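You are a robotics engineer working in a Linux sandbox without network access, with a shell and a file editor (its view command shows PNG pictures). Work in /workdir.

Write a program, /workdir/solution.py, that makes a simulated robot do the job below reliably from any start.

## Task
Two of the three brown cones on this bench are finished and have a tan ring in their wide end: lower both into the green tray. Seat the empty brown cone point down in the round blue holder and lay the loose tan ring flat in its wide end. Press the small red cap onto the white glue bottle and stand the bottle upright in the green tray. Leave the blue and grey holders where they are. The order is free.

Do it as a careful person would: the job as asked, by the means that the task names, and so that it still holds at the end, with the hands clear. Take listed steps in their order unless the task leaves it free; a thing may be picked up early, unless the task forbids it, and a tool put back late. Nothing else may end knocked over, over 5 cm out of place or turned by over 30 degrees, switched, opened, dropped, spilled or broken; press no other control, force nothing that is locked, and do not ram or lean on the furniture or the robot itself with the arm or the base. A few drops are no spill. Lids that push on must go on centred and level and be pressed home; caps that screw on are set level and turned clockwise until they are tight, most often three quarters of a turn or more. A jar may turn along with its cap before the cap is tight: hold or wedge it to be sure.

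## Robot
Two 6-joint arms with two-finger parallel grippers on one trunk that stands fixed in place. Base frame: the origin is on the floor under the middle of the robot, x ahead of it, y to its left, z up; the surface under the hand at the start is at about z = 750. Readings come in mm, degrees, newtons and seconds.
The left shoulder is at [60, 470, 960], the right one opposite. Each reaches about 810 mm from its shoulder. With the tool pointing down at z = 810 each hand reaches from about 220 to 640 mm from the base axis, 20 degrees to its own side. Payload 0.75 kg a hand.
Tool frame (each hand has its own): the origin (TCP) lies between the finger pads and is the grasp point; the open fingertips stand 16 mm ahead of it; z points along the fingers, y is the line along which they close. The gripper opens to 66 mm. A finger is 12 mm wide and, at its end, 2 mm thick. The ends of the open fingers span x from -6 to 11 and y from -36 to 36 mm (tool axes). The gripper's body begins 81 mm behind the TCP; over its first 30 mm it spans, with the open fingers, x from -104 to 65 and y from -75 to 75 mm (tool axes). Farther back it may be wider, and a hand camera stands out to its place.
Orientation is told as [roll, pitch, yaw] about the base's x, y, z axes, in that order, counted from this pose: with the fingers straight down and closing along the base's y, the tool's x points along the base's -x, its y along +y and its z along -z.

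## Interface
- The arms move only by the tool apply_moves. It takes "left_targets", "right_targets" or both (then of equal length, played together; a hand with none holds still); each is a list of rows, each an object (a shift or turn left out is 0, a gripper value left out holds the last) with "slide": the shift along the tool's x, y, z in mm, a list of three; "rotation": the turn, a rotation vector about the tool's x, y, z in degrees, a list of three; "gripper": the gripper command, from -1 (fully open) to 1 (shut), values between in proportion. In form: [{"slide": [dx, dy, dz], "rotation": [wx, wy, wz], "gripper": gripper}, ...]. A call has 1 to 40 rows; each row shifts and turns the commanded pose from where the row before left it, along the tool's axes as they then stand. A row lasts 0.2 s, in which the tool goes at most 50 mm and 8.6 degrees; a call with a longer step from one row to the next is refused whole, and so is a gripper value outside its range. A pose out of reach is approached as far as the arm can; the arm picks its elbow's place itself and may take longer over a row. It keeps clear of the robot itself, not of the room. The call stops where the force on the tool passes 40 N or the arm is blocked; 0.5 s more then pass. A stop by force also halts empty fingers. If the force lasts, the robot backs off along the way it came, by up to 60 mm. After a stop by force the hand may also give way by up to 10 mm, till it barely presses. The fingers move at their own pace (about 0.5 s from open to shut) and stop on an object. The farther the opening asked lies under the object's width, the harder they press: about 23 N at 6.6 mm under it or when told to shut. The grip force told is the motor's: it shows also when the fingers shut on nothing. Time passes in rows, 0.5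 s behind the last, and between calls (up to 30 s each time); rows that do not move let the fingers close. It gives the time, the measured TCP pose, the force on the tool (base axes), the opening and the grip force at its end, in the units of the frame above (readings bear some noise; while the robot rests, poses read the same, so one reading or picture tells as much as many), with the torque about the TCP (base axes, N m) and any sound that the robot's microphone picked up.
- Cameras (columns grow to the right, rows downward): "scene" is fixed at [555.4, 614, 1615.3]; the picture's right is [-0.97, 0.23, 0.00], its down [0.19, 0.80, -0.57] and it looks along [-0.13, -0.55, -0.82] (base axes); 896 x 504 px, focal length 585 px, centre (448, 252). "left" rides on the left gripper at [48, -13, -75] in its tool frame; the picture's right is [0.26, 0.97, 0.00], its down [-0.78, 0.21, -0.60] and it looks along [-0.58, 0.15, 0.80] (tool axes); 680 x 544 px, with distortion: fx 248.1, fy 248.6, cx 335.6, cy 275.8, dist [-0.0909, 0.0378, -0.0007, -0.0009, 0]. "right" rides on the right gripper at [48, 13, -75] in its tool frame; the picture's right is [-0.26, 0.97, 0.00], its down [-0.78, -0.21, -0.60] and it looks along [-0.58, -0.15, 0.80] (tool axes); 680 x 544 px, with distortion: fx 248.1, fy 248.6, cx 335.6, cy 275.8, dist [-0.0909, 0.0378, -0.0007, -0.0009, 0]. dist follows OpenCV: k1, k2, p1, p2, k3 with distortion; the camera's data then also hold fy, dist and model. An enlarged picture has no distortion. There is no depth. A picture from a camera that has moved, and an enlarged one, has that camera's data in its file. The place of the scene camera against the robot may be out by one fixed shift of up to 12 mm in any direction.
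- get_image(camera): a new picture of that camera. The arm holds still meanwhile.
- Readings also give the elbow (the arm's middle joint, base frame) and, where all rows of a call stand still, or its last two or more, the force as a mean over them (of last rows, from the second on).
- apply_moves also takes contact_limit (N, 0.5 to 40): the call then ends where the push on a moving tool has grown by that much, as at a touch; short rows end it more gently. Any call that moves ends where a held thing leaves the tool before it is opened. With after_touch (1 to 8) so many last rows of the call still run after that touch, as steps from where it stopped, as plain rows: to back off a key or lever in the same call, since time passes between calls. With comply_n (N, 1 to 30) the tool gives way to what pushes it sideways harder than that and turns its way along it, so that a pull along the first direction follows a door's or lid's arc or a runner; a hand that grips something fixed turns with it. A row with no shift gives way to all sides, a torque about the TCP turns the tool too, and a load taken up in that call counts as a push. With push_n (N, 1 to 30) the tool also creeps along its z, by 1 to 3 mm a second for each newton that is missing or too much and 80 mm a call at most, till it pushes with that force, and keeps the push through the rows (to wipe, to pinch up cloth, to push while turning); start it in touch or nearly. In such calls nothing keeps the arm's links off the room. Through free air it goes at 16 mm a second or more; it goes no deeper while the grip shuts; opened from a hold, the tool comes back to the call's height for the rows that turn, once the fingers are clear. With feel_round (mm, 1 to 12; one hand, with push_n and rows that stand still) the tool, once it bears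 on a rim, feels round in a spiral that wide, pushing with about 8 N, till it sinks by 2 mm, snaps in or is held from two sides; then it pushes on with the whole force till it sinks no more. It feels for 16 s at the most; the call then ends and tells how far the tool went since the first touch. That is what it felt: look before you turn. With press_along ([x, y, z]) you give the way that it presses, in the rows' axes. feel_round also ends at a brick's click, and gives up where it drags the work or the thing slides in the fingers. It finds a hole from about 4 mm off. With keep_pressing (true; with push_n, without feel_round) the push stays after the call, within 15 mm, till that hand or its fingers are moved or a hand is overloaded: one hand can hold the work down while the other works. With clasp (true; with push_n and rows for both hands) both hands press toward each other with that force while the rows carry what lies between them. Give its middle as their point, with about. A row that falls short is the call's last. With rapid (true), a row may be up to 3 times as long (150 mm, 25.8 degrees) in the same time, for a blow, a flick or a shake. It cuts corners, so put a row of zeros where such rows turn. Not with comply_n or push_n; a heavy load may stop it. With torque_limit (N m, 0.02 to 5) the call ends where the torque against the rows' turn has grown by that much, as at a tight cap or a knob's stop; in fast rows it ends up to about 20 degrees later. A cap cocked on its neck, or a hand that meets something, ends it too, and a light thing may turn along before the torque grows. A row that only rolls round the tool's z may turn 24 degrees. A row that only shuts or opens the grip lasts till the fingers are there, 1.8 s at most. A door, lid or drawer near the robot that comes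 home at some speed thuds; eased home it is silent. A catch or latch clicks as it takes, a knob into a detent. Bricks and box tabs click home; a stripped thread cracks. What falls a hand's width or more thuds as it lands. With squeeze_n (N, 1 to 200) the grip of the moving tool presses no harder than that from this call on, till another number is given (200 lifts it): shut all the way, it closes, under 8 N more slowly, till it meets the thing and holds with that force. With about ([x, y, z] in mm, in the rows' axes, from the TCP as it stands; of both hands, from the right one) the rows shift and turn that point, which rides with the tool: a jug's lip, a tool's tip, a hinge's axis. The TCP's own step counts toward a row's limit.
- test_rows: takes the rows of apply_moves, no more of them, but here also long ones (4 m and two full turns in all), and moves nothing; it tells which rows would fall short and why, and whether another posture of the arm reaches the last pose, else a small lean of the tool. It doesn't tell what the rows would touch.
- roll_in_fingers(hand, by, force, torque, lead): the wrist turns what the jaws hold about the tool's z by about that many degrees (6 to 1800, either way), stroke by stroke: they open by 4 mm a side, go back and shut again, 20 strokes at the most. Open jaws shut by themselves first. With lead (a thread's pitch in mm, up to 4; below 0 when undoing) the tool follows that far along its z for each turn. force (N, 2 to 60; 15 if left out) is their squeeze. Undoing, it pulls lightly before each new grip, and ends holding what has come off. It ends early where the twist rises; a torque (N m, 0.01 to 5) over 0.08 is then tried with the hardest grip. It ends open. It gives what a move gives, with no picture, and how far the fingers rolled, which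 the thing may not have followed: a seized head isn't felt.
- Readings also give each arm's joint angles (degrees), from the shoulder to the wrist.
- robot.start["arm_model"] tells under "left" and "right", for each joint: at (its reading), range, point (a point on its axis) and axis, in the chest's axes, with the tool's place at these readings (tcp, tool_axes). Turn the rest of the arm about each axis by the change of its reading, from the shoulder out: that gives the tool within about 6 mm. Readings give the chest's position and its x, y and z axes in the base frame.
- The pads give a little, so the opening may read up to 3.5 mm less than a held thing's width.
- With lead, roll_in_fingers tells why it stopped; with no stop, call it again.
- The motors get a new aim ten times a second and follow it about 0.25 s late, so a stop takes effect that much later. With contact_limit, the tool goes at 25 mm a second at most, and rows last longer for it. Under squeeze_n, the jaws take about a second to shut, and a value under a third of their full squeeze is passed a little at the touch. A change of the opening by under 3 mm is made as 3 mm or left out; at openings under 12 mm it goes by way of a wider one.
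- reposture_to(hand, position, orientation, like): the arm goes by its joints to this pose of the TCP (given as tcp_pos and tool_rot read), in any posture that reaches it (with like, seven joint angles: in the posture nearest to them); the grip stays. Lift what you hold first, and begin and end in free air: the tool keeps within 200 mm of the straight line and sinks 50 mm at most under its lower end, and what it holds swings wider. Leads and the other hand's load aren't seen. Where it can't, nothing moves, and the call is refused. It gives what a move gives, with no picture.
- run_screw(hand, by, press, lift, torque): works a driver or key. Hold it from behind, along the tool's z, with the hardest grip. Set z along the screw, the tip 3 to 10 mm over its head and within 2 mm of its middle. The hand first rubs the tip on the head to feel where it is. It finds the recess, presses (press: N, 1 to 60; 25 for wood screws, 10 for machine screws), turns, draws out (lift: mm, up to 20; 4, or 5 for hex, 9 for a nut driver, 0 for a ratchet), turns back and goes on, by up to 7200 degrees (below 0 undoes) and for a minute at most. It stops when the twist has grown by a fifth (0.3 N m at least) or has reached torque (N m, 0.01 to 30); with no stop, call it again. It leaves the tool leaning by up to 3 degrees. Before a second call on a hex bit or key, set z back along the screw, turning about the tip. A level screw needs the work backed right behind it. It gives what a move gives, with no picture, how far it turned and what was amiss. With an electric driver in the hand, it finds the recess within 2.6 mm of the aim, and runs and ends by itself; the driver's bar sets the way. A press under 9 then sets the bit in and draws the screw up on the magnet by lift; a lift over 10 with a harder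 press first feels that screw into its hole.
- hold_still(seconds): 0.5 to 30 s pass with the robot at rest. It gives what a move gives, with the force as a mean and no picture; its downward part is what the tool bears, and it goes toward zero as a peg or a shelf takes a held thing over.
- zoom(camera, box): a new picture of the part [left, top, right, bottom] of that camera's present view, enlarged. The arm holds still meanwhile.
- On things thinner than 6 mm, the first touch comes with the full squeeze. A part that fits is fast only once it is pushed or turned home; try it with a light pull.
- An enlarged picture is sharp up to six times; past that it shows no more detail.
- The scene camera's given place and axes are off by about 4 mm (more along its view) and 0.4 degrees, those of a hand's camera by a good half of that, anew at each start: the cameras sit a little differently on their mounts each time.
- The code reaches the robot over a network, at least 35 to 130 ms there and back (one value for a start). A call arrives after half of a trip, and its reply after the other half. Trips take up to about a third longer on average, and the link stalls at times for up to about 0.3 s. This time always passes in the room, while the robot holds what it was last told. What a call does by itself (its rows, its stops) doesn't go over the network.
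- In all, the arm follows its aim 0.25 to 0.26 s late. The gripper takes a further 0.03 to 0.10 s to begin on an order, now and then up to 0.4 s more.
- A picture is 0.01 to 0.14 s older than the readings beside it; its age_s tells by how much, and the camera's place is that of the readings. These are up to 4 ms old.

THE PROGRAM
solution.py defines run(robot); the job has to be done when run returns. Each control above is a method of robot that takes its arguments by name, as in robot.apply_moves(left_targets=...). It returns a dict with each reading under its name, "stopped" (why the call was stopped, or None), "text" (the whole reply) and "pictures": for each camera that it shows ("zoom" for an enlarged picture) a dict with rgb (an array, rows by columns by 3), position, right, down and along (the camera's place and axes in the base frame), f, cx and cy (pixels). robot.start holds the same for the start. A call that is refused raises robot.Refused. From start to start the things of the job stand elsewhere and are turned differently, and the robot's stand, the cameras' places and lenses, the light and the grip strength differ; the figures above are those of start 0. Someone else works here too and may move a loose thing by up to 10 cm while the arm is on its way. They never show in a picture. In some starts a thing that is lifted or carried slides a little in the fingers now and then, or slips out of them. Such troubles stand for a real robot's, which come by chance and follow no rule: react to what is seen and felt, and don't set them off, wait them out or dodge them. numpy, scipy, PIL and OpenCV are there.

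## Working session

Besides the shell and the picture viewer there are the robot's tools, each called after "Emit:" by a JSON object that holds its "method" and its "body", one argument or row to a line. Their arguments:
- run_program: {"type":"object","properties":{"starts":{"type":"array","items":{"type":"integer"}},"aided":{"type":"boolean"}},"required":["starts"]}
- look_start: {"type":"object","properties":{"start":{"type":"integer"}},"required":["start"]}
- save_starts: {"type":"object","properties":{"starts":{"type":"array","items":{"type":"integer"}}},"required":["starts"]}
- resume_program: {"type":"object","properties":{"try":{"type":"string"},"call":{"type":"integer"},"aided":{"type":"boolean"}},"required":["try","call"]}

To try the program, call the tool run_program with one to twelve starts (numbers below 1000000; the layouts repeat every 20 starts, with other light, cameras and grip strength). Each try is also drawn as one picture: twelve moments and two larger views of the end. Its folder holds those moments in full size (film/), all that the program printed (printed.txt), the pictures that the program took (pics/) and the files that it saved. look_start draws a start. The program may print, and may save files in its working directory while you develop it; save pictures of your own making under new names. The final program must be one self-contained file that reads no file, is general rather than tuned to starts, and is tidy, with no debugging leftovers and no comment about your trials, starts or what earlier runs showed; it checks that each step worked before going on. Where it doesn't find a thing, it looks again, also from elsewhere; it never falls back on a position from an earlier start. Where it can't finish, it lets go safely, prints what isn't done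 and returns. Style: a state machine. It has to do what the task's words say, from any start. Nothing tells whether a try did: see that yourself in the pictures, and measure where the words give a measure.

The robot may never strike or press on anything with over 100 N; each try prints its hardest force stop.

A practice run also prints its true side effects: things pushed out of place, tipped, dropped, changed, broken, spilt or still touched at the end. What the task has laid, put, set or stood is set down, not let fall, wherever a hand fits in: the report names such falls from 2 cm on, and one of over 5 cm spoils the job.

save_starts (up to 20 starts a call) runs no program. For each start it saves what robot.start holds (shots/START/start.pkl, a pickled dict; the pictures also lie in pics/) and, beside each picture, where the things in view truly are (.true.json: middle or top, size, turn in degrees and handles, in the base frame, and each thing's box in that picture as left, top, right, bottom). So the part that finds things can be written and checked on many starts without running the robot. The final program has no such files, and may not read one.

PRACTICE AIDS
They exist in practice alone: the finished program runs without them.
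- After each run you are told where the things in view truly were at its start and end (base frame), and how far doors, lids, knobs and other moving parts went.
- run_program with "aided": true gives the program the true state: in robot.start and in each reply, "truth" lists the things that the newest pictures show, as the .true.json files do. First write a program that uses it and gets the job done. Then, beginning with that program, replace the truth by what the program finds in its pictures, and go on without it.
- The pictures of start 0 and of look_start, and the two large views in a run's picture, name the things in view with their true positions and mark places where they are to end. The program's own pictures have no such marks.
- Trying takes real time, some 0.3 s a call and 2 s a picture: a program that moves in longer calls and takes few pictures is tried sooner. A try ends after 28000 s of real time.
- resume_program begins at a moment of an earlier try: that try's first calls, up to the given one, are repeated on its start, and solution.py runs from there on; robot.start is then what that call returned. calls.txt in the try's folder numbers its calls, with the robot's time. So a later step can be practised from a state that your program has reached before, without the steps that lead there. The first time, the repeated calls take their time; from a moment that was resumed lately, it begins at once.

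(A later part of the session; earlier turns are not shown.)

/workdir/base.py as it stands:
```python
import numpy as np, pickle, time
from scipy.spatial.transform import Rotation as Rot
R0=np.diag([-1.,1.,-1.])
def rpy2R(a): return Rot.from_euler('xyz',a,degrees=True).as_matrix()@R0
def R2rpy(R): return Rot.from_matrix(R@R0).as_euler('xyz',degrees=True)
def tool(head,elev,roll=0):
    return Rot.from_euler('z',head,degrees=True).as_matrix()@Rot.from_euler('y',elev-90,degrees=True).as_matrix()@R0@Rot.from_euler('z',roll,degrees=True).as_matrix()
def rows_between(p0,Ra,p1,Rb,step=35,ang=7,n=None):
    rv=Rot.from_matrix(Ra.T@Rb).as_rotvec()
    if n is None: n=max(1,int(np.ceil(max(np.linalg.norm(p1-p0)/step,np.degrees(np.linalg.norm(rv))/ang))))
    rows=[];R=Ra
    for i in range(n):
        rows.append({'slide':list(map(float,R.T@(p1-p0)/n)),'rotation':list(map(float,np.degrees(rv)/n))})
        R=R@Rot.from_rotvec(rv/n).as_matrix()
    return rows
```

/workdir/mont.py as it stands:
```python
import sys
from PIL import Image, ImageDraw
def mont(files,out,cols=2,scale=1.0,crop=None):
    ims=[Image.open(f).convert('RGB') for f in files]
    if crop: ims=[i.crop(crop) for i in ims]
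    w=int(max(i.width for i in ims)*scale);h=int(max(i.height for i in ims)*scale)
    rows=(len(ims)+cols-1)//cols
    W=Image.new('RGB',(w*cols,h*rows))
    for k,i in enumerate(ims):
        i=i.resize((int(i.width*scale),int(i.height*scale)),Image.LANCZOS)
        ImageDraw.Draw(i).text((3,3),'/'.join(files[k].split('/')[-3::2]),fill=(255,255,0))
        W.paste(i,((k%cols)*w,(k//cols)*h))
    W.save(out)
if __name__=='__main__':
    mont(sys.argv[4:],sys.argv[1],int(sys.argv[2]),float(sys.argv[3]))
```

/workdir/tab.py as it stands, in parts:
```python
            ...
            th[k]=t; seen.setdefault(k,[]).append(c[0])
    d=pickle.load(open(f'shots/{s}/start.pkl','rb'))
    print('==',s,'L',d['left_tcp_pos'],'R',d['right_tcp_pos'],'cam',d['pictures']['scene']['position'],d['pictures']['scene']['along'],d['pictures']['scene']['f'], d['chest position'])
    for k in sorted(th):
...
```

```bash
cd /workdir; cut -c1-230 runs/003_start5/printed.txt | head -52; ls runs/003_start5 runs/003_start5/pics | grep -v json | tr '\n' ' '
```

```text
go left cmd [450. 200. 950.] [  0.   0. -30.] read [449.0, 199.0, 958.0] [-0.5, -0.9, -29.7] F [3.1, -2.0, 6.4] q [34.7, 23.8, 0.0, 76.3, 0.4, 79.0, 4.9] None 1.6 []
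t: 1.6
left_tcp_pos: [449.0, 199.0, 958.0]
left_tool_rot: [-0.5, -0.9, -29.7]
left_force: [3.1, -2.0, 6.4]
left_torque: [0.31, 0.26, -0.02]
left_opening: 66.0
left_gripper_force: 0.1
left_joint angles: [34.7, 23.8, 0.0, 76.3, 0.4, 79.0, 4.9]
left_elbow: [203.9, 369.9, 1210.0]
right_tcp_pos: [310.8, -170.7, 1107.2]
right_tool_rot: [-0.6, 0.3, 0.0]
right_force: [-0.4, -1.2, -1.2]
right_torque: [0.08, 0.05, 0.03]
right_opening: 66.0
right_gripper_force: 0.0
right_joint angles: [50.1, 7.5, 0.0, 71.4, -0.1, 101.7, 50.0]
right_elbow: [123.0, -394.1, 1250.0]
left joints allow a turn about the tool's z of: [180.0, -170.0]
chest position: [0.0, 0.2, 960.1]
chest axes: [[1.0, 0.0, 0.0], [0.0, 1.0, 0.0], [0.0, 0.0, 1.0]]
still left cmd [450. 200. 950.] [  0.   0. -30.] read [449.5, 199.6, 957.1] [-0.5, -0.8, -29.7] F [0.9, -1.4, 6.0] q [34.6, 23.9, 0.0, 76.3, 0.5, 79.0, 4.7] None 2.4 []
still left cmd [450. 200. 950.] [  0.   0. -30.] read [449.5, 199.7, 956.8] [-0.5, -0.8, -29.7] F [1.6, -1.3, 5.7] q [34.6, 23.9, 0.0, 76.3, 0.5, 79.0, 4.7] None 3.1 []
still left cmd [450. 200. 950.] [  0.   0. -30.] read [449.4, 199.8, 956.7] [-0.5, -0.7, -29.7] F [-1.0, -1.9, 4.9] q [34.6, 23.9, 0.0, 76.4, 0.5, 78.9, 4.7] None 3.9 []
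go left cmd [451. 200. 950.] [  0.   0. -30.] read [449.3, 199.7, 955.8] [-0.5, -0.6, -29.7] F [-7.8, 3.7, 1.1] q [34.6, 24.0, 0.0, 76.4, 0.5, 78.9, 4.7] None 4.7 []
go left cmd [452. 200. 950.] [  0.   0. -30.] read [449.5, 199.8, 954.3] [-0.5, -0.5, -29.7] F [-13.7, 7.9, -2.4] q [34.5, 24.2, 0.0, 76.4, 0.5, 78.9, 4.7] None 5.5 []
go left cmd [453. 200. 950.] [  0.   0. -30.] read [450.4, 200.9, 953.0] [-0.5, -0.3, -29.7] F [-18.4, 11.5, -4.5] q [34.4, 24.4, 0.0, 76.3, 0.5, 79.0, 4.5] None 6.2 []
go left cmd [454. 200. 950.] [  0.   0. -30.] read [450.9, 201.0, 952.7] [-0.5, -0.3, -29.7] F [-18.8, 12.4, -6.0] q [34.3, 24.5, 0.0, 76.2, 0.5, 79.0, 4.5] None 7.0 []
go left cmd [455. 200. 950.] [  0.   0. -30.] read [452.5, 200.6, 953.4] [-0.5, -0.4, -29.7] F [-18.2, 10.8, -5.2] q [34.3, 24.7, 0.0, 75.7, 0.5, 79.2, 4.4] None 7.8 []
go left cmd [456. 200. 950.] [  0.   0. -30.] read [453.1, 200.6, 953.5] [-0.5, -0.4, -29.7] F [-18.5, 11.2, -4.9] q [34.2, 24.9, 0.0, 75.5, 0.5, 79.3, 4.3] None 8.6 []
go left cmd [456. 200. 951.] [  0.   0. -30.] read [454.2, 200.3, 954.0] [-0.5, -0.3, -29.7] F [-19.0, 11.8, -4.0] q [34.1, 25.0, 0.0, 75.2, 0.5, 79.5, 4.3] None 9.3 []
go left cmd [456. 200. 952.] [  0.   0. -30.] read [454.7, 200.3, 954.5] [-0.5, -0.3, -29.7] F [-19.4, 11.1, -5.4] q [34.1, 25.1, 0.0, 74.8, 0.5, 79.7, 4.3] None 10.1 []
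go left cmd [456. 200. 953.] [  0.   0. -30.] read [454.3, 200.6, 954.6] [-0.5, -0.2, -29.7] F [-18.0, 11.1, -4.8] q [34.1, 25.2, 0.0, 74.8, 0.5, 79.9, 4.3] None 10.9 []
go left cmd [456. 200. 954.] [  0.   0. -30.] read [454.5, 200.5, 954.7] [-0.5, -0.2, -29.7] F [-13.9, 10.0, -3.7] q [34.1, 25.2, 0.0, 74.7, 0.5, 79.9, 4.3] None 11.7 []
go left cmd [456. 200. 955.] [  0.   0. -30.] read [454.4, 200.7, 955.4] [-0.5, -0.1, -29.7] F [-16.8, 10.1, -5.6] q [34.1, 25.2, 0.0, 74.6, 0.5, 80.1, 4.3] None 12.5 []
go left cmd [456. 200. 956.] [  0.   0. -30.] read [454.1, 200.9, 955.7] [-0.5, 0.0, -29.7] F [-17.3, 10.5, -6.4] q [34.1, 25.2, 0.0, 74.5, 0.5, 80.3, 4.3] None 13.4 []
go left cmd [456. 199. 956.] [  0.   0. -30.] read [454.8, 200.6, 957.0] [-0.5, -0.1, -29.7] F [-16.6, 10.9, -6.3] q [34.1, 25.2, 0.0, 74.3, 0.5, 80.4, 4.3] None 14.2 []
go left cmd [456. 198. 956.] [  0.   0. -30.] read [455.0, 200.5, 957.2] [-0.5, -0.1, -29.7] F [-14.3, 10.4, -4.1] q [34.1, 25.2, 0.0, 74.2, 0.5, 80.4, 4.3] None 15.0 []
go left cmd [456. 197. 956.] [  0.   0. -30.] read [455.0, 199.8, 957.7] [-0.5, -0.2, -29.7] F [-16.9, 13.0, -5.6] q [34.1, 25.2, 0.0, 74.1, 0.5, 80.4, 4.3] None 15.7 []
go left cmd [456. 196. 956.] [  0.   0. -30.] read [455.0, 198.1, 958.4] [-0.5, -0.4, -29.8] F [-17.9, 13.2, -5.5] q [34.3, 25.3, 0.0, 73.9, 0.5, 80.5, 4.4] None 16.6 []
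go left cmd [456. 195. 956.] [  0.   0. -30.] read [455.7, 197.6, 959.3] [-0.5, -0.3, -29.8] F [-17.7, 13.5, -4.9] q [34.4, 25.4, 0.0, 73.4, 0.5, 80.8, 4.5] None 17.5 []
go left cmd [456. 194. 956.] [  0.   0. -30.] read [455.6, 197.0, 958.8] [-0.5, -0.3, -29.8] F [-17.3, 11.6, -4.7] q [34.4, 25.5, 0.0, 73.4, 0.5, 80.8, 4.5] None 18.2 []
go right cmd [ 300. -450. 1050.] [0. 0. 0.] read [301.7, -448.2, 1048.4] [0.5, 0.6, 0.1] F [10.9, 0.7, 5.9] q [4.7, -21.6, 0.0, 114.0, 0.6, 88.1, 4.5] None 20.6 []
go left cmd [450. 100. 950.] [  0.   0. -30.] read [448.3, 103.4, 954.0] [-0.3, -0.3, -30.0] F [-20.9, 18.8, -5.9] q [43.3, 38.3, 0.0, 52.6, 0.2, 88.7, 13.2] None 21.8 []
go left cmd [444. 261. 850.] [  0.   0. -30.] read [441.4, 259.3, 840.7] [-0.3, 1.2, -30.0] F [17.9, -9.1, -4.1] q [28.8, 26.5, 0.0, 96.1, 0.3, 58.7, -1.4] None 23.7 []
go left cmd [444. 261. 800.] [  0.   0. -30.] read [447.0, 256.1, 807.6] [-0.3, -1.1, -30.0] F [4.4, -2.1, 6.4] q [28.8, 29.8, 0.0, 97.8, 0.4, 51.3, -1.5] None 24.9 []
go left cmd [560. 160. 900.] [ -0. -30. -30.] read [558.9, 161.1, 901.9] [-0.6, -29.4, -29.7] F [-17.2, 11.0, 0.6] q [31.9, 31.8, 0.0, 79.2, -0.8, 39.6, 2.5] None 26.9 []
go left cmd [560. 160. 880.] [ -0. -65. -30.] read [560.8, 159.5, 872.7] [-1.3, -49.7, -28.6] F [12.3, -11.6, -9.8] q [32.3, 30.2, 0.0, 98.4, -41.3, 2.3, 43.6] None 28.8 []
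go left cmd [330.  60. 900.] [ -0. -65. -30.] read [338.5, 58.5, 931.6] [1.1, -50.6, -31.0] F [5.2, -9.8, -7.6] q [66.7, 13.0, 0.0, 114.1, -73.8, 29.0, 96.3] None 31.3 []
go left cmd [330.  60. 840.] [ -0. -70. -30.] read [328.8, 61.2, 894.6] [-1.5, -57.0, -28.7] F [3.4, -3.4, 6.7] q [69.0, 17.7, 0.0, 120.7, -103.9, 32.6, 130.8] None 32.4 []
{'stopped': None, 'text': 'left hand would fall short: row 1 (row 1: joint 2 at its end (1 is at the shoulder); short by 311.0 mm and 0.0 degrees; no clear posture reaches the last pose from here)', 'left hand would fall short': '
runs/003_start5: calls.txt film film.png log.pkl pics printed.txt solution.py  runs/003_start5/pics: 000_left.png 000_right.png 000_scene.png 029_left.png 030_scene.png 032_left.png 033_scene.png 035_left.png 036_scene.png 038_left.png 039_scene.png 041_left.png 042_scene.png 044_left.png 045_scene.png 047_left.png 048_scene.png 
```

```bash
cd /workdir; python3 mont.py pics/m.png 3 0.9 runs/003_start5/pics/0{29,32,35,38,41,47}_left.png; python3 mont.py pics/m2.png 2 0.9 runs/003_start5/pics/0{33,39,42,48}_scene.png
```

```text
(no output)
```

View /workdir/pics/m.png

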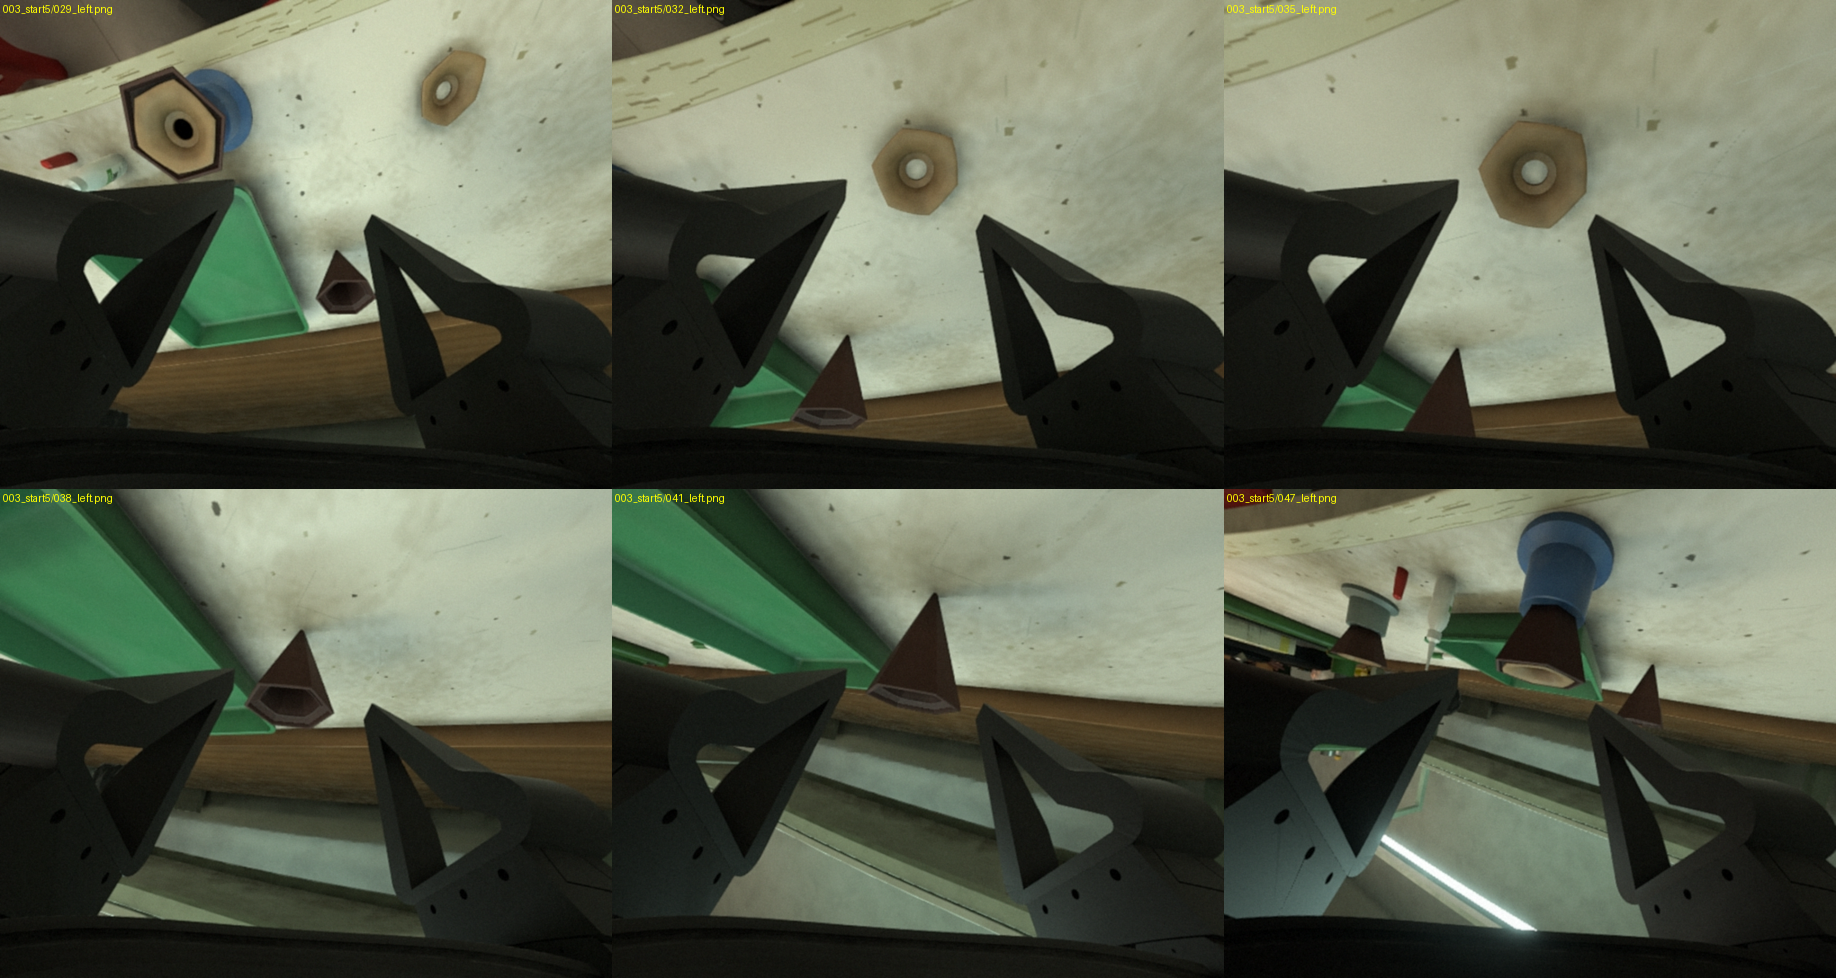

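View /workdir/pics/m2.png

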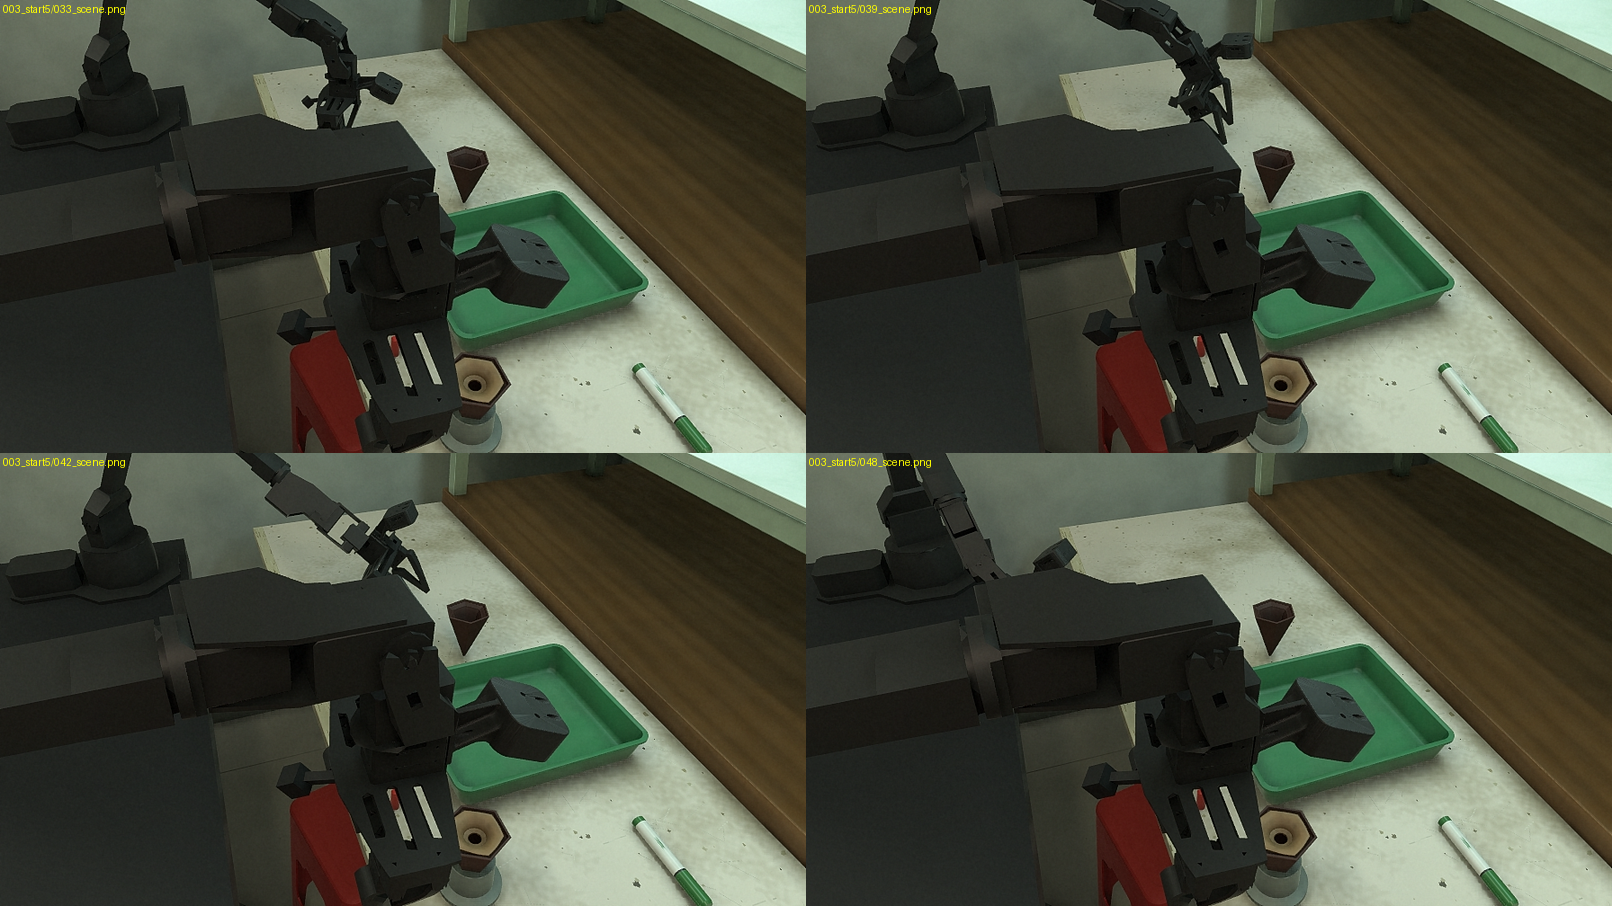

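```bash
cd /workdir; cat > t1.py <<'E'
import pickle,numpy as np,cv2
from base import *
np.set_printoptions(precision=3,suppress=True,linewidth=150)
log=pickle.load(open('runs/003_start5/log.pkl','rb'))
pics=[(st,r) for h,st,r in log if 'left' in r.get('pictures',{})]
print([k for k in pics[0][1]])
last=None
for h,st,r in log:
    if 'left_tcp_pos' in r: last=r
    if 'left' in r.get('pictures',{}):
        c=r['pictures']['left']; R=rpy2R(last['left_tool_rot']); p=np.array(last['left_tcp_pos'])
        print(R.T@(c['position']-p),R.T@c['right'],R.T@c['down'],R.T@c['along'])
c=pics[2][1]['pictures']['left']
# rectify the picture onto the planes y=+-33 of the tool frame
C=np.array([48,-13,-75.]);Rc=np.array([[0.2549,0.9669,0.0],[-0.776,0.207,-0.596],[-0.577,0.152,0.803]])
K=np.array([[c['f'],0,c['cx']],[0,c['fy'],c['cy']],[0,0,1]])
out=[]
for y in (-33,33):
    zz,xx=np.meshgrid(np.arange(-80,30,0.15),np.arange(-60,30,0.15))
    P=np.stack([xx,np.full_like(xx,y),zz],-1).reshape(-1,3)
    Q=(P-C)@Rc.T
    uv=cv2.projectPoints(Q,np.zeros(3),np.zeros(3),K,c['dist'])[0].reshape(xx.shape+(2,)).astype(np.float32)
    im=cv2.remap(c['rgb'],uv[...,0],uv[...,1],cv2.INTER_CUBIC)
    im=(255*(im/255.)**0.45).astype(np.uint8)
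    for z in range(-80,30,10):
        u=int((z+80)/0.15); cv2.line(im,(u,0),(u,im.shape[0]),(255,0,0),1); cv2.putText(im,str(z),(u+2,12),0,0.4,(255,255,0))
    for x in range(-60,30,10):
        v=int((x+60)/0.15); cv2.line(im,(0,v),(im.shape[1],v),(255,0,0),1); cv2.putText(im,str(x),(2,v+12),0,0.4,(255,255,0))
    out.append(im)
cv2.imwrite('pics/m.png',np.hstack(out)[...,::-1])
for s in (0,1,2,5):
    d=pickle.load(open(f'shots/{s}/start.pkl','rb'))
    for h in ('left','right'):
        c=d['pictures'][h]; R=rpy2R(d[h+'_tool_rot']); p=np.array(d[h+'_tcp_pos'])
        print(s,h,R.T@(c['position']-p),R.T@c['right'],R.T@c['down'],R.T@c['along'],c['f'],c['fy'],c['cx'],c['cy'],c['dist'])
E
python3 t1.py
```

```text
['stopped', 'text', 'taken', 'pictures']
[ 46.662 -12.893 -74.679] [0.255 0.967 0.   ] [-0.776  0.205 -0.597] [-0.577  0.152  0.802]
[ 47.16  -12.624 -74.364] [0.255 0.967 0.   ] [-0.776  0.205 -0.597] [-0.577  0.152  0.802]
[ 46.901 -12.698 -74.249] [0.256 0.967 0.   ] [-0.776  0.205 -0.597] [-0.577  0.153  0.802]
[ 46.448 -12.649 -74.137] [0.256 0.967 0.001] [-0.775  0.206 -0.598] [-0.578  0.153  0.802]
[ 47.564 -12.369 -74.377] [0.251 0.968 0.001] [-0.777  0.202 -0.596] [-0.577  0.149  0.803]
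[ 47.439 -13.081 -74.718] [0.256 0.967 0.001] [-0.776  0.206 -0.597] [-0.577  0.152  0.803]
[ 48.41  -13.127 -74.042] [0.254 0.967 0.   ] [-0.775  0.204 -0.598] [-0.579  0.152  0.801]
0 left [ 48.578 -12.415 -74.874] [ 0.255  0.967 -0.   ] [-0.776  0.205 -0.597] [-0.577  0.152  0.802] 248.1 248.6 335.6 275.8 [-0.091  0.038 -0.001 -0.001  0.   ]
0 right [ 47.118  11.395 -74.118] [-0.257  0.966 -0.001] [-0.776 -0.207 -0.596] [-0.576 -0.152  0.803] 248.1 248.6 335.6 275.8 [-0.091  0.038 -0.001 -0.001  0.   ]
1 left [ 47.086 -12.208 -74.876] [0.256 0.967 0.001] [-0.777  0.207 -0.595] [-0.575  0.151  0.804] 248.1 248.6 335.6 275.8 [-0.091  0.038 -0.001 -0.001  0.   ]
1 right [ 48.567  12.704 -74.584] [-0.257  0.967  0.001] [-0.776 -0.206 -0.597] [-0.577 -0.154  0.802] 248.1 248.6 335.6 275.8 [-0.091  0.038 -0.001 -0.001  0.   ]
2 left [ 47.254 -12.748 -74.805] [0.257 0.966 0.001] [-0.775  0.207 -0.597] [-0.577  0.152  0.802] 248.1 248.6 335.6 275.8 [-0.091  0.038 -0.001 -0.001  0.   ]
2 right [ 48.196  13.534 -74.486] [-0.256  0.967  0.002] [-0.776 -0.204 -0.597] [-0.577 -0.154  0.802] 248.1 248.6 335.6 275.8 [-0.091  0.038 -0.001 -0.001  0.   ]
5 left [ 47.128 -12.8   -74.63 ] [ 0.255  0.967 -0.001] [-0.776  0.204 -0.596] [-0.576  0.153  0.803] 248.1 248.6 335.6 275.8 [-0.091  0.038 -0.001 -0.001  0.   ]
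5 right [ 47.821  13.75  -74.591] [-0.256  0.967  0.001] [-0.776 -0.205 -0.597] [-0.577 -0.153  0.802] 248.1 248.6 335.6 275.8 [-0.091  0.038 -0.001 -0.001  0.   ]
```

View /workdir/pics/m.png

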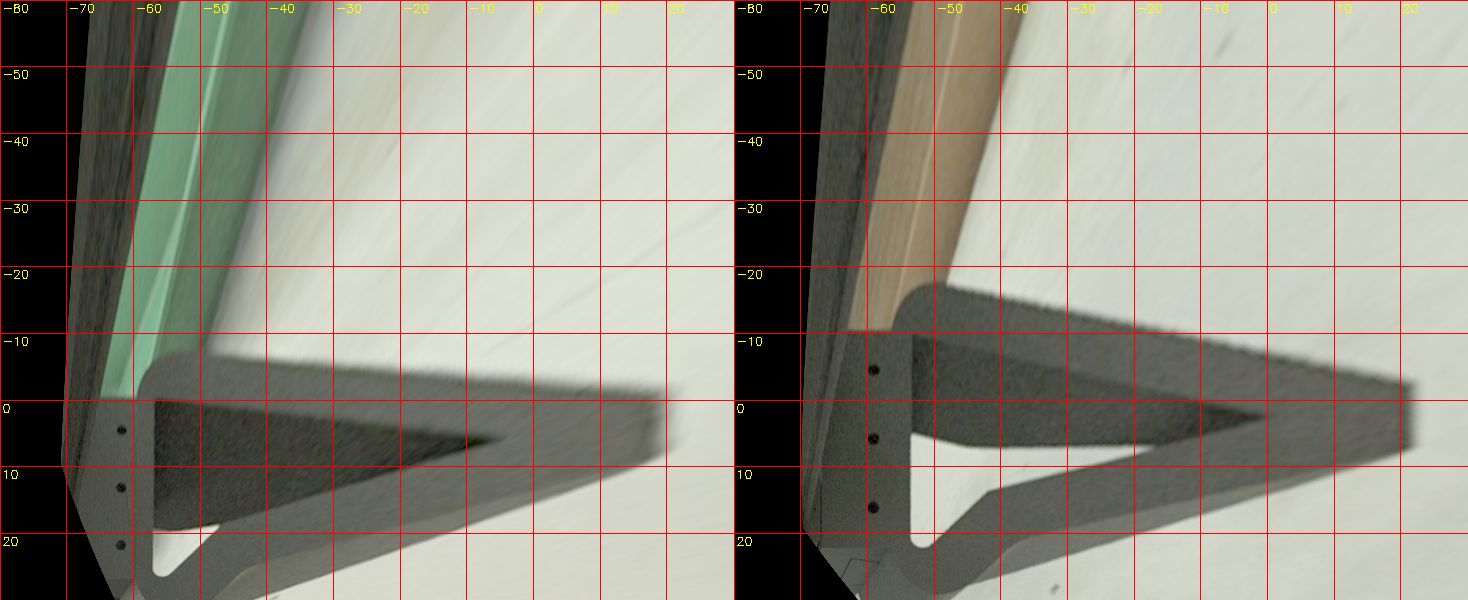

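```bash
cd /workdir; cat > t2.py <<'E'
import pickle,numpy as np
from base import *
np.set_printoptions(precision=3,suppress=True,linewidth=150)
for s in (0,5,7):
  d=pickle.load(open(f'shots/{s}/start.pkl','rb'))
  for h in ('left','right'):
    m=d['arm_model'][h]
    idx=[0,1,3,4,5,6]
    pts=np.array(m['point'])[idx]; ax=np.array(m['axis'])[idx]; at=np.array(m['at'])[idx]
    tcp=np.array(m['tcp']); T=np.array(m['tool_axes'])
    for i in range(5,-1,-1):
        R=Rot.from_rotvec(-np.radians(at[i])*ax[i]/np.linalg.norm(ax[i])).as_matrix()
        for j in range(i+1,6):
            pts[j]=pts[i]+R@(pts[j]-pts[i]); ax[j]=R@ax[j]
        tcp=pts[i]+R@(tcp-pts[i]); T=T@R.T
    print(s,h,pts.round(1).tolist(),ax.round(3).tolist(),tcp,T.round(3).tolist())
E
python3 t2.py
```

```text
0 left [[60.0, 470.0, -48.0], [60.0, 470.0, 0.0], [119.6, 470.0, 300.0], [119.6, 470.0, 499.9], [119.5, 470.0, 600.0], [119.6, 470.0, 704.8]] [[0.0, 0.0, -1.0], [0.0, 1.0, 0.0], [0.0, 1.0, -0.0], [0.0, -0.0, -1.0], [0.0, 1.0, -0.0], [-0.0, -0.0, -1.0]] [119.581 469.995 799.825] [[1.0, -0.001, 0.001], [0.001, 1.0, -0.0], [-0.001, 0.0, 1.0]]
0 right [[60.0, -470.0, -48.1], [60.0, -470.0, 0.0], [119.5, -470.0, 300.0], [119.6, -470.0, 500.1], [119.6, -470.0, 600.1], [119.6, -470.0, 704.8]] [[0.0, 0.0, 1.0], [0.0, 1.0, 0.0], [0.0, 1.0, 0.0], [0.0, 0.0, 1.0], [0.0, 1.0, -0.0], [0.0, 0.0, 1.0]] [ 119.53  -469.982  799.772] [[1.0, 0.001, 0.001], [-0.001, 1.0, -0.0], [-0.001, 0.0, 1.0]]
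5 left [[60.0, 470.0, -48.0], [60.0, 470.0, 0.0], [119.6, 470.0, 300.0], [119.6, 470.0, 500.0], [119.5, 470.0, 600.0], [119.5, 470.0, 704.8]] [[0.0, 0.0, -1.0], [-0.0, 1.0, 0.0], [-0.0, 1.0, 0.0], [0.0, 0.0, -1.0], [-0.0, 1.0, 0.0], [0.0, -0.0, -1.0]] [119.469 469.981 799.68 ] [[1.0, -0.001, 0.001], [0.001, 1.0, -0.0], [-0.001, 0.0, 1.0]]
5 right [[60.0, -470.0, -48.1], [60.0, -470.0, -0.0], [119.5, -470.0, 300.0], [119.5, -470.0, 500.0], [119.5, -470.0, 600.0], [119.5, -470.0, 704.8]] [[0.0, 0.0, 1.0], [-0.0, 1.0, 0.0], [-0.0, 1.0, 0.0], [-0.0, 0.0, 1.0], [-0.0, 1.0, 0.0], [-0.0, -0.0, 1.0]] [ 119.385 -470.025  799.791] [[1.0, 0.001, 0.001], [-0.001, 1.0, 0.0], [-0.001, -0.0, 1.0]]
7 left [[60.0, 470.0, -48.0], [60.0, 470.0, 0.0], [119.6, 470.0, 300.0], [119.5, 470.1, 500.0], [119.5, 470.0, 600.0], [119.5, 470.0, 704.8]] [[0.0, 0.0, -1.0], [-0.0, 1.0, 0.0], [-0.0, 1.0, -0.0], [-0.0, -0.0, -1.0], [-0.0, 1.0, -0.0], [-0.0, -0.0, -1.0]] [119.475 470.028 799.776] [[1.0, -0.001, 0.001], [0.001, 1.0, -0.0], [-0.001, 0.0, 1.0]]
7 right [[60.0, -470.0, -48.1], [60.0, -470.0, 0.0], [119.5, -470.0, 300.0], [119.5, -470.0, 500.0], [119.5, -470.0, 600.0], [119.5, -470.0, 704.8]] [[0.0, 0.0, 1.0], [0.0, 1.0, 0.0], [0.0, 1.0, -0.0], [-0.0, 0.0, 1.0], [0.0, 1.0, -0.0], [-0.0, 0.0, 1.0]] [ 119.375 -470.015  799.824] [[1.0, 0.001, 0.001], [-0.001, 1.0, -0.0], [-0.001, 0.0, 1.0]]
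```

```bash
cd /workdir; cat >> base.py <<'E'
def Rz(a): a=np.radians(a); c,s=np.cos(a),np.sin(a); return np.array([[c,-s,0],[s,c,0],[0,0,1.]])
def Ry(a): a=np.radians(a); c,s=np.cos(a),np.sin(a); return np.array([[c,0,s],[0,1.,0],[-s,0,c]])
SH={'left':np.array([60,470,960.]),'right':np.array([60,-470,960.])}
SG={'left':-1,'right':1}
def fk(h,q):
    s=SG[h]; A=Rz(s*q[0])@Ry(q[1]); e=SH[h]+A@[59.55,0,300]; B=A@Ry(q[2]); w=e+B@[0,0,300]
    R=B@Rz(s*q[3])@Ry(q[4])@Rz(s*q[5])
    return w+R@[0,0,199.8],R
def ik(h,p,R,flip=False):
    s=SG[h]; w=p-R@[0,0,199.8]-SH[h]
    a=np.degrees(np.arctan2(w[1],w[0])); r=np.hypot(w[0],w[1]); D=np.hypot(r,w[2])
    L=np.hypot(59.55,300); off=np.degrees(np.arctan2(59.55,300))
    c=(D*D-L*L-9e4)/(2*L*300)
    if abs(c)>1: return None
    b=np.arccos(c); q3=np.degrees(b)+off
    q2=np.degrees(np.arctan2(r,w[2])-np.arctan2(300*np.sin(b),L+300*np.cos(b)))-off
    W=(Rz(a)@Ry(q2+q3)).T@R
    k=-1 if flip else 1
    q5=k*np.degrees(np.arccos(np.clip(W[2,2],-1,1)))
    q4=np.degrees(np.arctan2(k*W[1,2],k*W[0,2])); q6=np.degrees(np.arctan2(k*W[2,1],-k*W[2,0]))
    return np.array([s*a,q2,q3,s*q4,q5,s*q6])
def ik_near(h,p,R,q0):
    c=[q for q in (ik(h,p,R),ik(h,p,R,True)) if q is not None]
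    return min(c,key=lambda q:np.abs(q-q0).sum()) if c else None
def q6(r,h): return np.array(r[h+'_joint angles'])[[0,1,3,4,5,6]]
def q7(q): return [float(x) for x in (q[0],q[1],0,q[2],q[3],q[4],q[5])]
E
cat base.py > solution.py; cat >> solution.py <<'E'
def run(robot):
    s=robot.start; log=[]
    st={h:(np.array(s[h+'_tcp_pos']),rpy2R(s[h+'_tool_rot'])) for h in ('left','right')}
    last={}
    def show(tag,h,r):
        p,R=st[h]; last[h]=r
        qc=ik_near(h,p,R,q6(r,h))
        print(tag,h,'cmd',p.round(1),'dp',(r[h+'_tcp_pos']-p).round(1),'q',q6(r,h),'dq',(q6(r,h)-qc).round(1),r['stopped'],r['t'],r[h+'_opening'])
        log.append((tag,h,st[h],r))
    def go(h,p,R,**k):
        rows=rows_between(*st[h],np.array(p,float),R)
        r=robot.apply_moves(**{h+'_targets':rows},**k)
        st[h]=(np.array(p,float),R); show('go',h,r)
    def rep(h,p,R):
        p=np.array(p,float); q=ik_near(h,p,R,np.zeros(6))
        try:
            r=robot.reposture_to(hand=h,position=p.tolist(),orientation=R2rpy(R).tolist(),like=q7(q))
        except robot.Refused as e:
            print('refused',p,q,e); return False
        st[h]=(p,R); show('rep',h,r); return True
    def pic(h,zoom=None):
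        r=robot.get_image(camera=h); log.append(('pic',h,last.get(h),r))
        if zoom:
            r=robot.zoom(camera=h,box=zoom); log.append(('zoom',h,last.get(h),r))
    def grip(h,g):
        r=robot.apply_moves(**{h+'_targets':[{'gripper':g},{}]}); show('grip',h,r)
    T={t['name']+('2' if t['name']=='finished cone' and t['centre'][1]<-200 else ''):np.array(t['centre']) for t in s['truth'] if 'centre' in t}
    go('right',[200,-250,1150],tool(30,70))
    h='left'
    go(h,[480,330,880],tool(-20,90))
    for g in (-1,-0.5,0,0.5,1,-1):
        grip(h,g); pic(h,[200,120,480,344])
    go(h,[444+30,261-10,800],tool(-20,90)); pic(h,[220,100,460,292])
    go(h,[444,261,800],tool(-20,60)); pic(h,[220,100,460,292])
    go(h,[634-20,114+10,900],tool(-30,65)); pic(h,[200,80,480,304])
    go(h,[634-20,114+10,930],tool(-30,65))
    d=tool(-46,0)[:,2]
    if rep(h,np.array([634,114,880])-90*d,tool(-46,20)):
        pic(h); go(h,np.array([634,114,830])-70*d,tool(-46,20)); pic(h,[140,100,540,420]); pic('scene')
        r=robot.zoom(camera='scene',box=[380,60,620,240]);log.append(('zoom','scene',None,r))
        go(h,np.array([634,114,900])-90*d,tool(-46,20))
    d=tool(-30,0)[:,2]
    if rep(h,np.array([405,17,880])-70*d,tool(-30,20)):
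        pic(h); go(h,np.array([405,17,830])-70*d,tool(-30,20)); pic(h,[140,100,540,420]); pic('scene')
        go(h,np.array([405,17,900])-70*d,tool(-30,20))
    rep(h,[300,250,1050],tool(-20,80))
    h='right'; d=tool(40,0)[:,2]
    if rep(h,np.array([400,-180,900])-70*d,tool(40,45)):
        pic(h); go(h,np.array([400,-180,820])-50*d,tool(40,45)); pic(h,[200,100,500,340]); pic('scene')
        go(h,np.array([400,-180,900])-70*d,tool(40,45))
    rep(h,[450,-150,960],tool(30,60))
    rng=np.random.default_rng(0)
    for i in range(40):
        sc=[20,6,2,2][i%4]
        go(h,np.clip(st[h][0]+rng.normal(0,sc,3),[400,-200,930],[500,-100,1000]),st[h][1])
    pickle.dump(log,open('log.pkl','wb'))
E
```

```text
(no output)
```

Emit:
{"method": "run_program", "body": {
  "starts": [5],
  "aided": true
}}

```text
start 5: the program ran to its end; ended at 72 s after 94 calls; force stops 0; side effects: none; picture: runs/004_start5/film.png
truly, at the start (base frame, mm): finished cone middle [405.0, 17.0, 804.0], turned -90.0 degrees; green packing tray middle [629.0, -96.0, 775.0], turned 91.0 degrees; finished cone middle [450.0, -323.0, 804.0], turned -90.0 degrees; brown cone middle [634.0, 114.0, 799.0], turned -46.0 degrees; blue cone holder top [405.0, 17.0, 755.0], turned -90.0 degrees; tan ring middle [444.0, 261.0, 758.0], turned 122.0 degrees; glue bottle middle [422.0, -131.0, 804.0], turned 122.0 degrees; green packing tray top [629.0, -96.0, 754.0], turned 91.0 degrees; cone holder middle [405.0, 17.0, 776.0], turned -90.0 degrees; glue bottle cap middle [400.0, -180.0, 767.0], turned -90.0 degrees; cone holder middle [450.0, -323.0, 776.0], turned -90.0 degrees
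truly, at the end (base frame, mm): finished cone middle [405.0, 17.0, 804.0], turned -90.0 degrees; green packing tray middle [629.0, -97.0, 775.0], turned 91.0 degrees; finished cone middle [450.0, -323.0, 804.0], turned -90.0 degrees; brown cone middle [691.0, 92.0, 768.0], turned -99.0 degrees; blue cone holder top [405.0, 17.0, 755.0], turned -90.0 degrees; tan ring middle [444.0, 261.0, 758.0], turned 122.0 degrees; glue bottle middle [422.0, -131.0, 804.0], turned 122.0 degrees; green packing tray top [629.0, -97.0, 754.0], turned 91.0 degrees; glue bottle cap middle [400.0, -180.0, 767.0], turned -90.0 degrees; cone holder middle [450.0, -323.0, 776.0], turned -90.0 degrees; cone holder middle [405.0, 17.0, 776.0], turned -90.0 degrees; marker pen middle [700.0, -383.0, 759.0], turned -90.0 degrees
go right cmd [ 430.1 -162.6 1000. ] dp [  0.9   0.7 -17.1] q [42.2  8.6 98.6 -8.3 45.8 16.3] dq [-0.   2.1  0.   0.2  0.  -0.3] None 59.1 66.0
go right cmd [ 450.2 -175.  1000. ] dp [ -4.1  -0.4 -11.9] q [39.2  8.5 97.8 -6.4 45.7 12.2] dq [ 0.3  0.6  1.  -0.2 -0.1  0.1] None 59.9 66.0
go right cmd [ 442.2 -178.9 1000. ] dp [  0.1   0.4 -17. ] q [39.2  8.3 98.8 -6.3 45.7 12.2] dq [ 0.   2.  -0.1  0.2  0.4 -0.3] None 60.6 66.0
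go right cmd [ 442.3 -174.9 1000. ] dp [ -1.4  -2.2 -17.2] q [39.5  8.3 98.9 -6.5 45.7 12.7] dq [-0.1  1.5  0.6  0.2  0.2 -0.4] None 61.4 66.0
go right cmd [ 441.1 -175.7  997.8] dp [  0.1  -0.6 -14.4] q [39.6  8.3 98.9 -6.6 45.4 12.8] dq [-0.1  1.7 -0.   0.2  0.4 -0.4] None 62.2 66.0
go right cmd [ 415.5 -163.1 1000. ] dp [  2.4  -0.2 -17.6] q [ 43.3   6.8 101.   -9.2  45.5  18. ] dq [-0.4  2.2 -0.2  0.4  0.1 -0.7] None 63.0 66.0
go right cmd [ 423.3 -167.6 1000. ] dp [ -2.2  -0.3 -17.7] q [ 42.5   6.8 101.1  -8.7  45.4  16.8] dq [ 0.1  1.8  0.6 -0.   0.1 -0.1] None 63.8 66.0
go right cmd [ 422.7 -164.4  999.1] dp [ -1.4  -3.5 -16.5] q [ 42.5   6.8 101.   -8.7  45.4  16.8] dq [-0.3  1.4  0.7  0.3  0.1 -0.6] None 64.6 66.0
go right cmd [ 421.2 -163.9 1000. ] dp [ -0.9  -2.1 -16.9] q [ 42.8   6.7 101.   -8.9  45.4  17.3] dq [-0.2  1.5  0.7  0.2 -0.1 -0.4] None 65.4 66.0
go right cmd [ 424.5 -175.7  973.2] dp [-1.4 -0.2 -8.6] q [ 41.4   6.7 105.   -8.8  40.4  16.5] dq [ 0.1  0.9  0.1 -0.   0.3 -0.1] None 66.1 66.0
go right cmd [ 416.1 -172.6  979.1] dp [  1.8  -0.9 -16.9] q [ 42.2   6.7 105.4  -9.3  40.6  17.6] dq [-0.3  2.   0.2  0.2 -0.5 -0.5] None 66.9 66.0
go right cmd [ 415.7 -174.8  980.9] dp [  0.6   1.1 -17.4] q [ 42.4   6.4 105.5  -9.3  40.9  17.7] dq [ 0.1  2.1  0.1  0.  -0.4 -0. ] None 67.7 66.0
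go right cmd [ 413.2 -176.2  982.1] dp [  0.8   0.6 -17.1] q [ 42.4   5.7 106.1  -9.3  40.9  17.7] dq [-0.   2.   0.2  0.1 -0.5 -0.2] None 68.5 66.0
go right cmd [ 400.  -168.5  970.5] dp [  0.1  -1.9 -16. ] q [ 44.5   5.6 108.4 -11.3  39.7  21.4] dq [-0.3  1.9  0.2  0.3  0.2 -0.5] None 69.3 66.0
go right cmd [ 400.7 -168.9  971.7] dp [ -1.1  -1.3 -17.2] q [ 44.6   5.5 108.5 -11.4  39.6  21.5] dq [-0.1  1.9  0.5  0.  -0.1 -0.1] None 70.0 66.0
go right cmd [ 402.  -170.5  974.5] dp [ -3.   -0.6 -19. ] q [ 44.6   5.3 108.5 -11.2  39.9  21.1] dq [ 0.3  1.9  0.8 -0.1 -0.2  0.1] None 70.8 66.0
go right cmd [ 403.5 -168.8  976.9] dp [ -3.7  -1.7 -18.9] q [ 44.5   5.3 108.  -11.1  40.4  21. ] dq [ 0.1  1.6  1.  -0.1 -0.3  0.1] None 71.6 66.0
```

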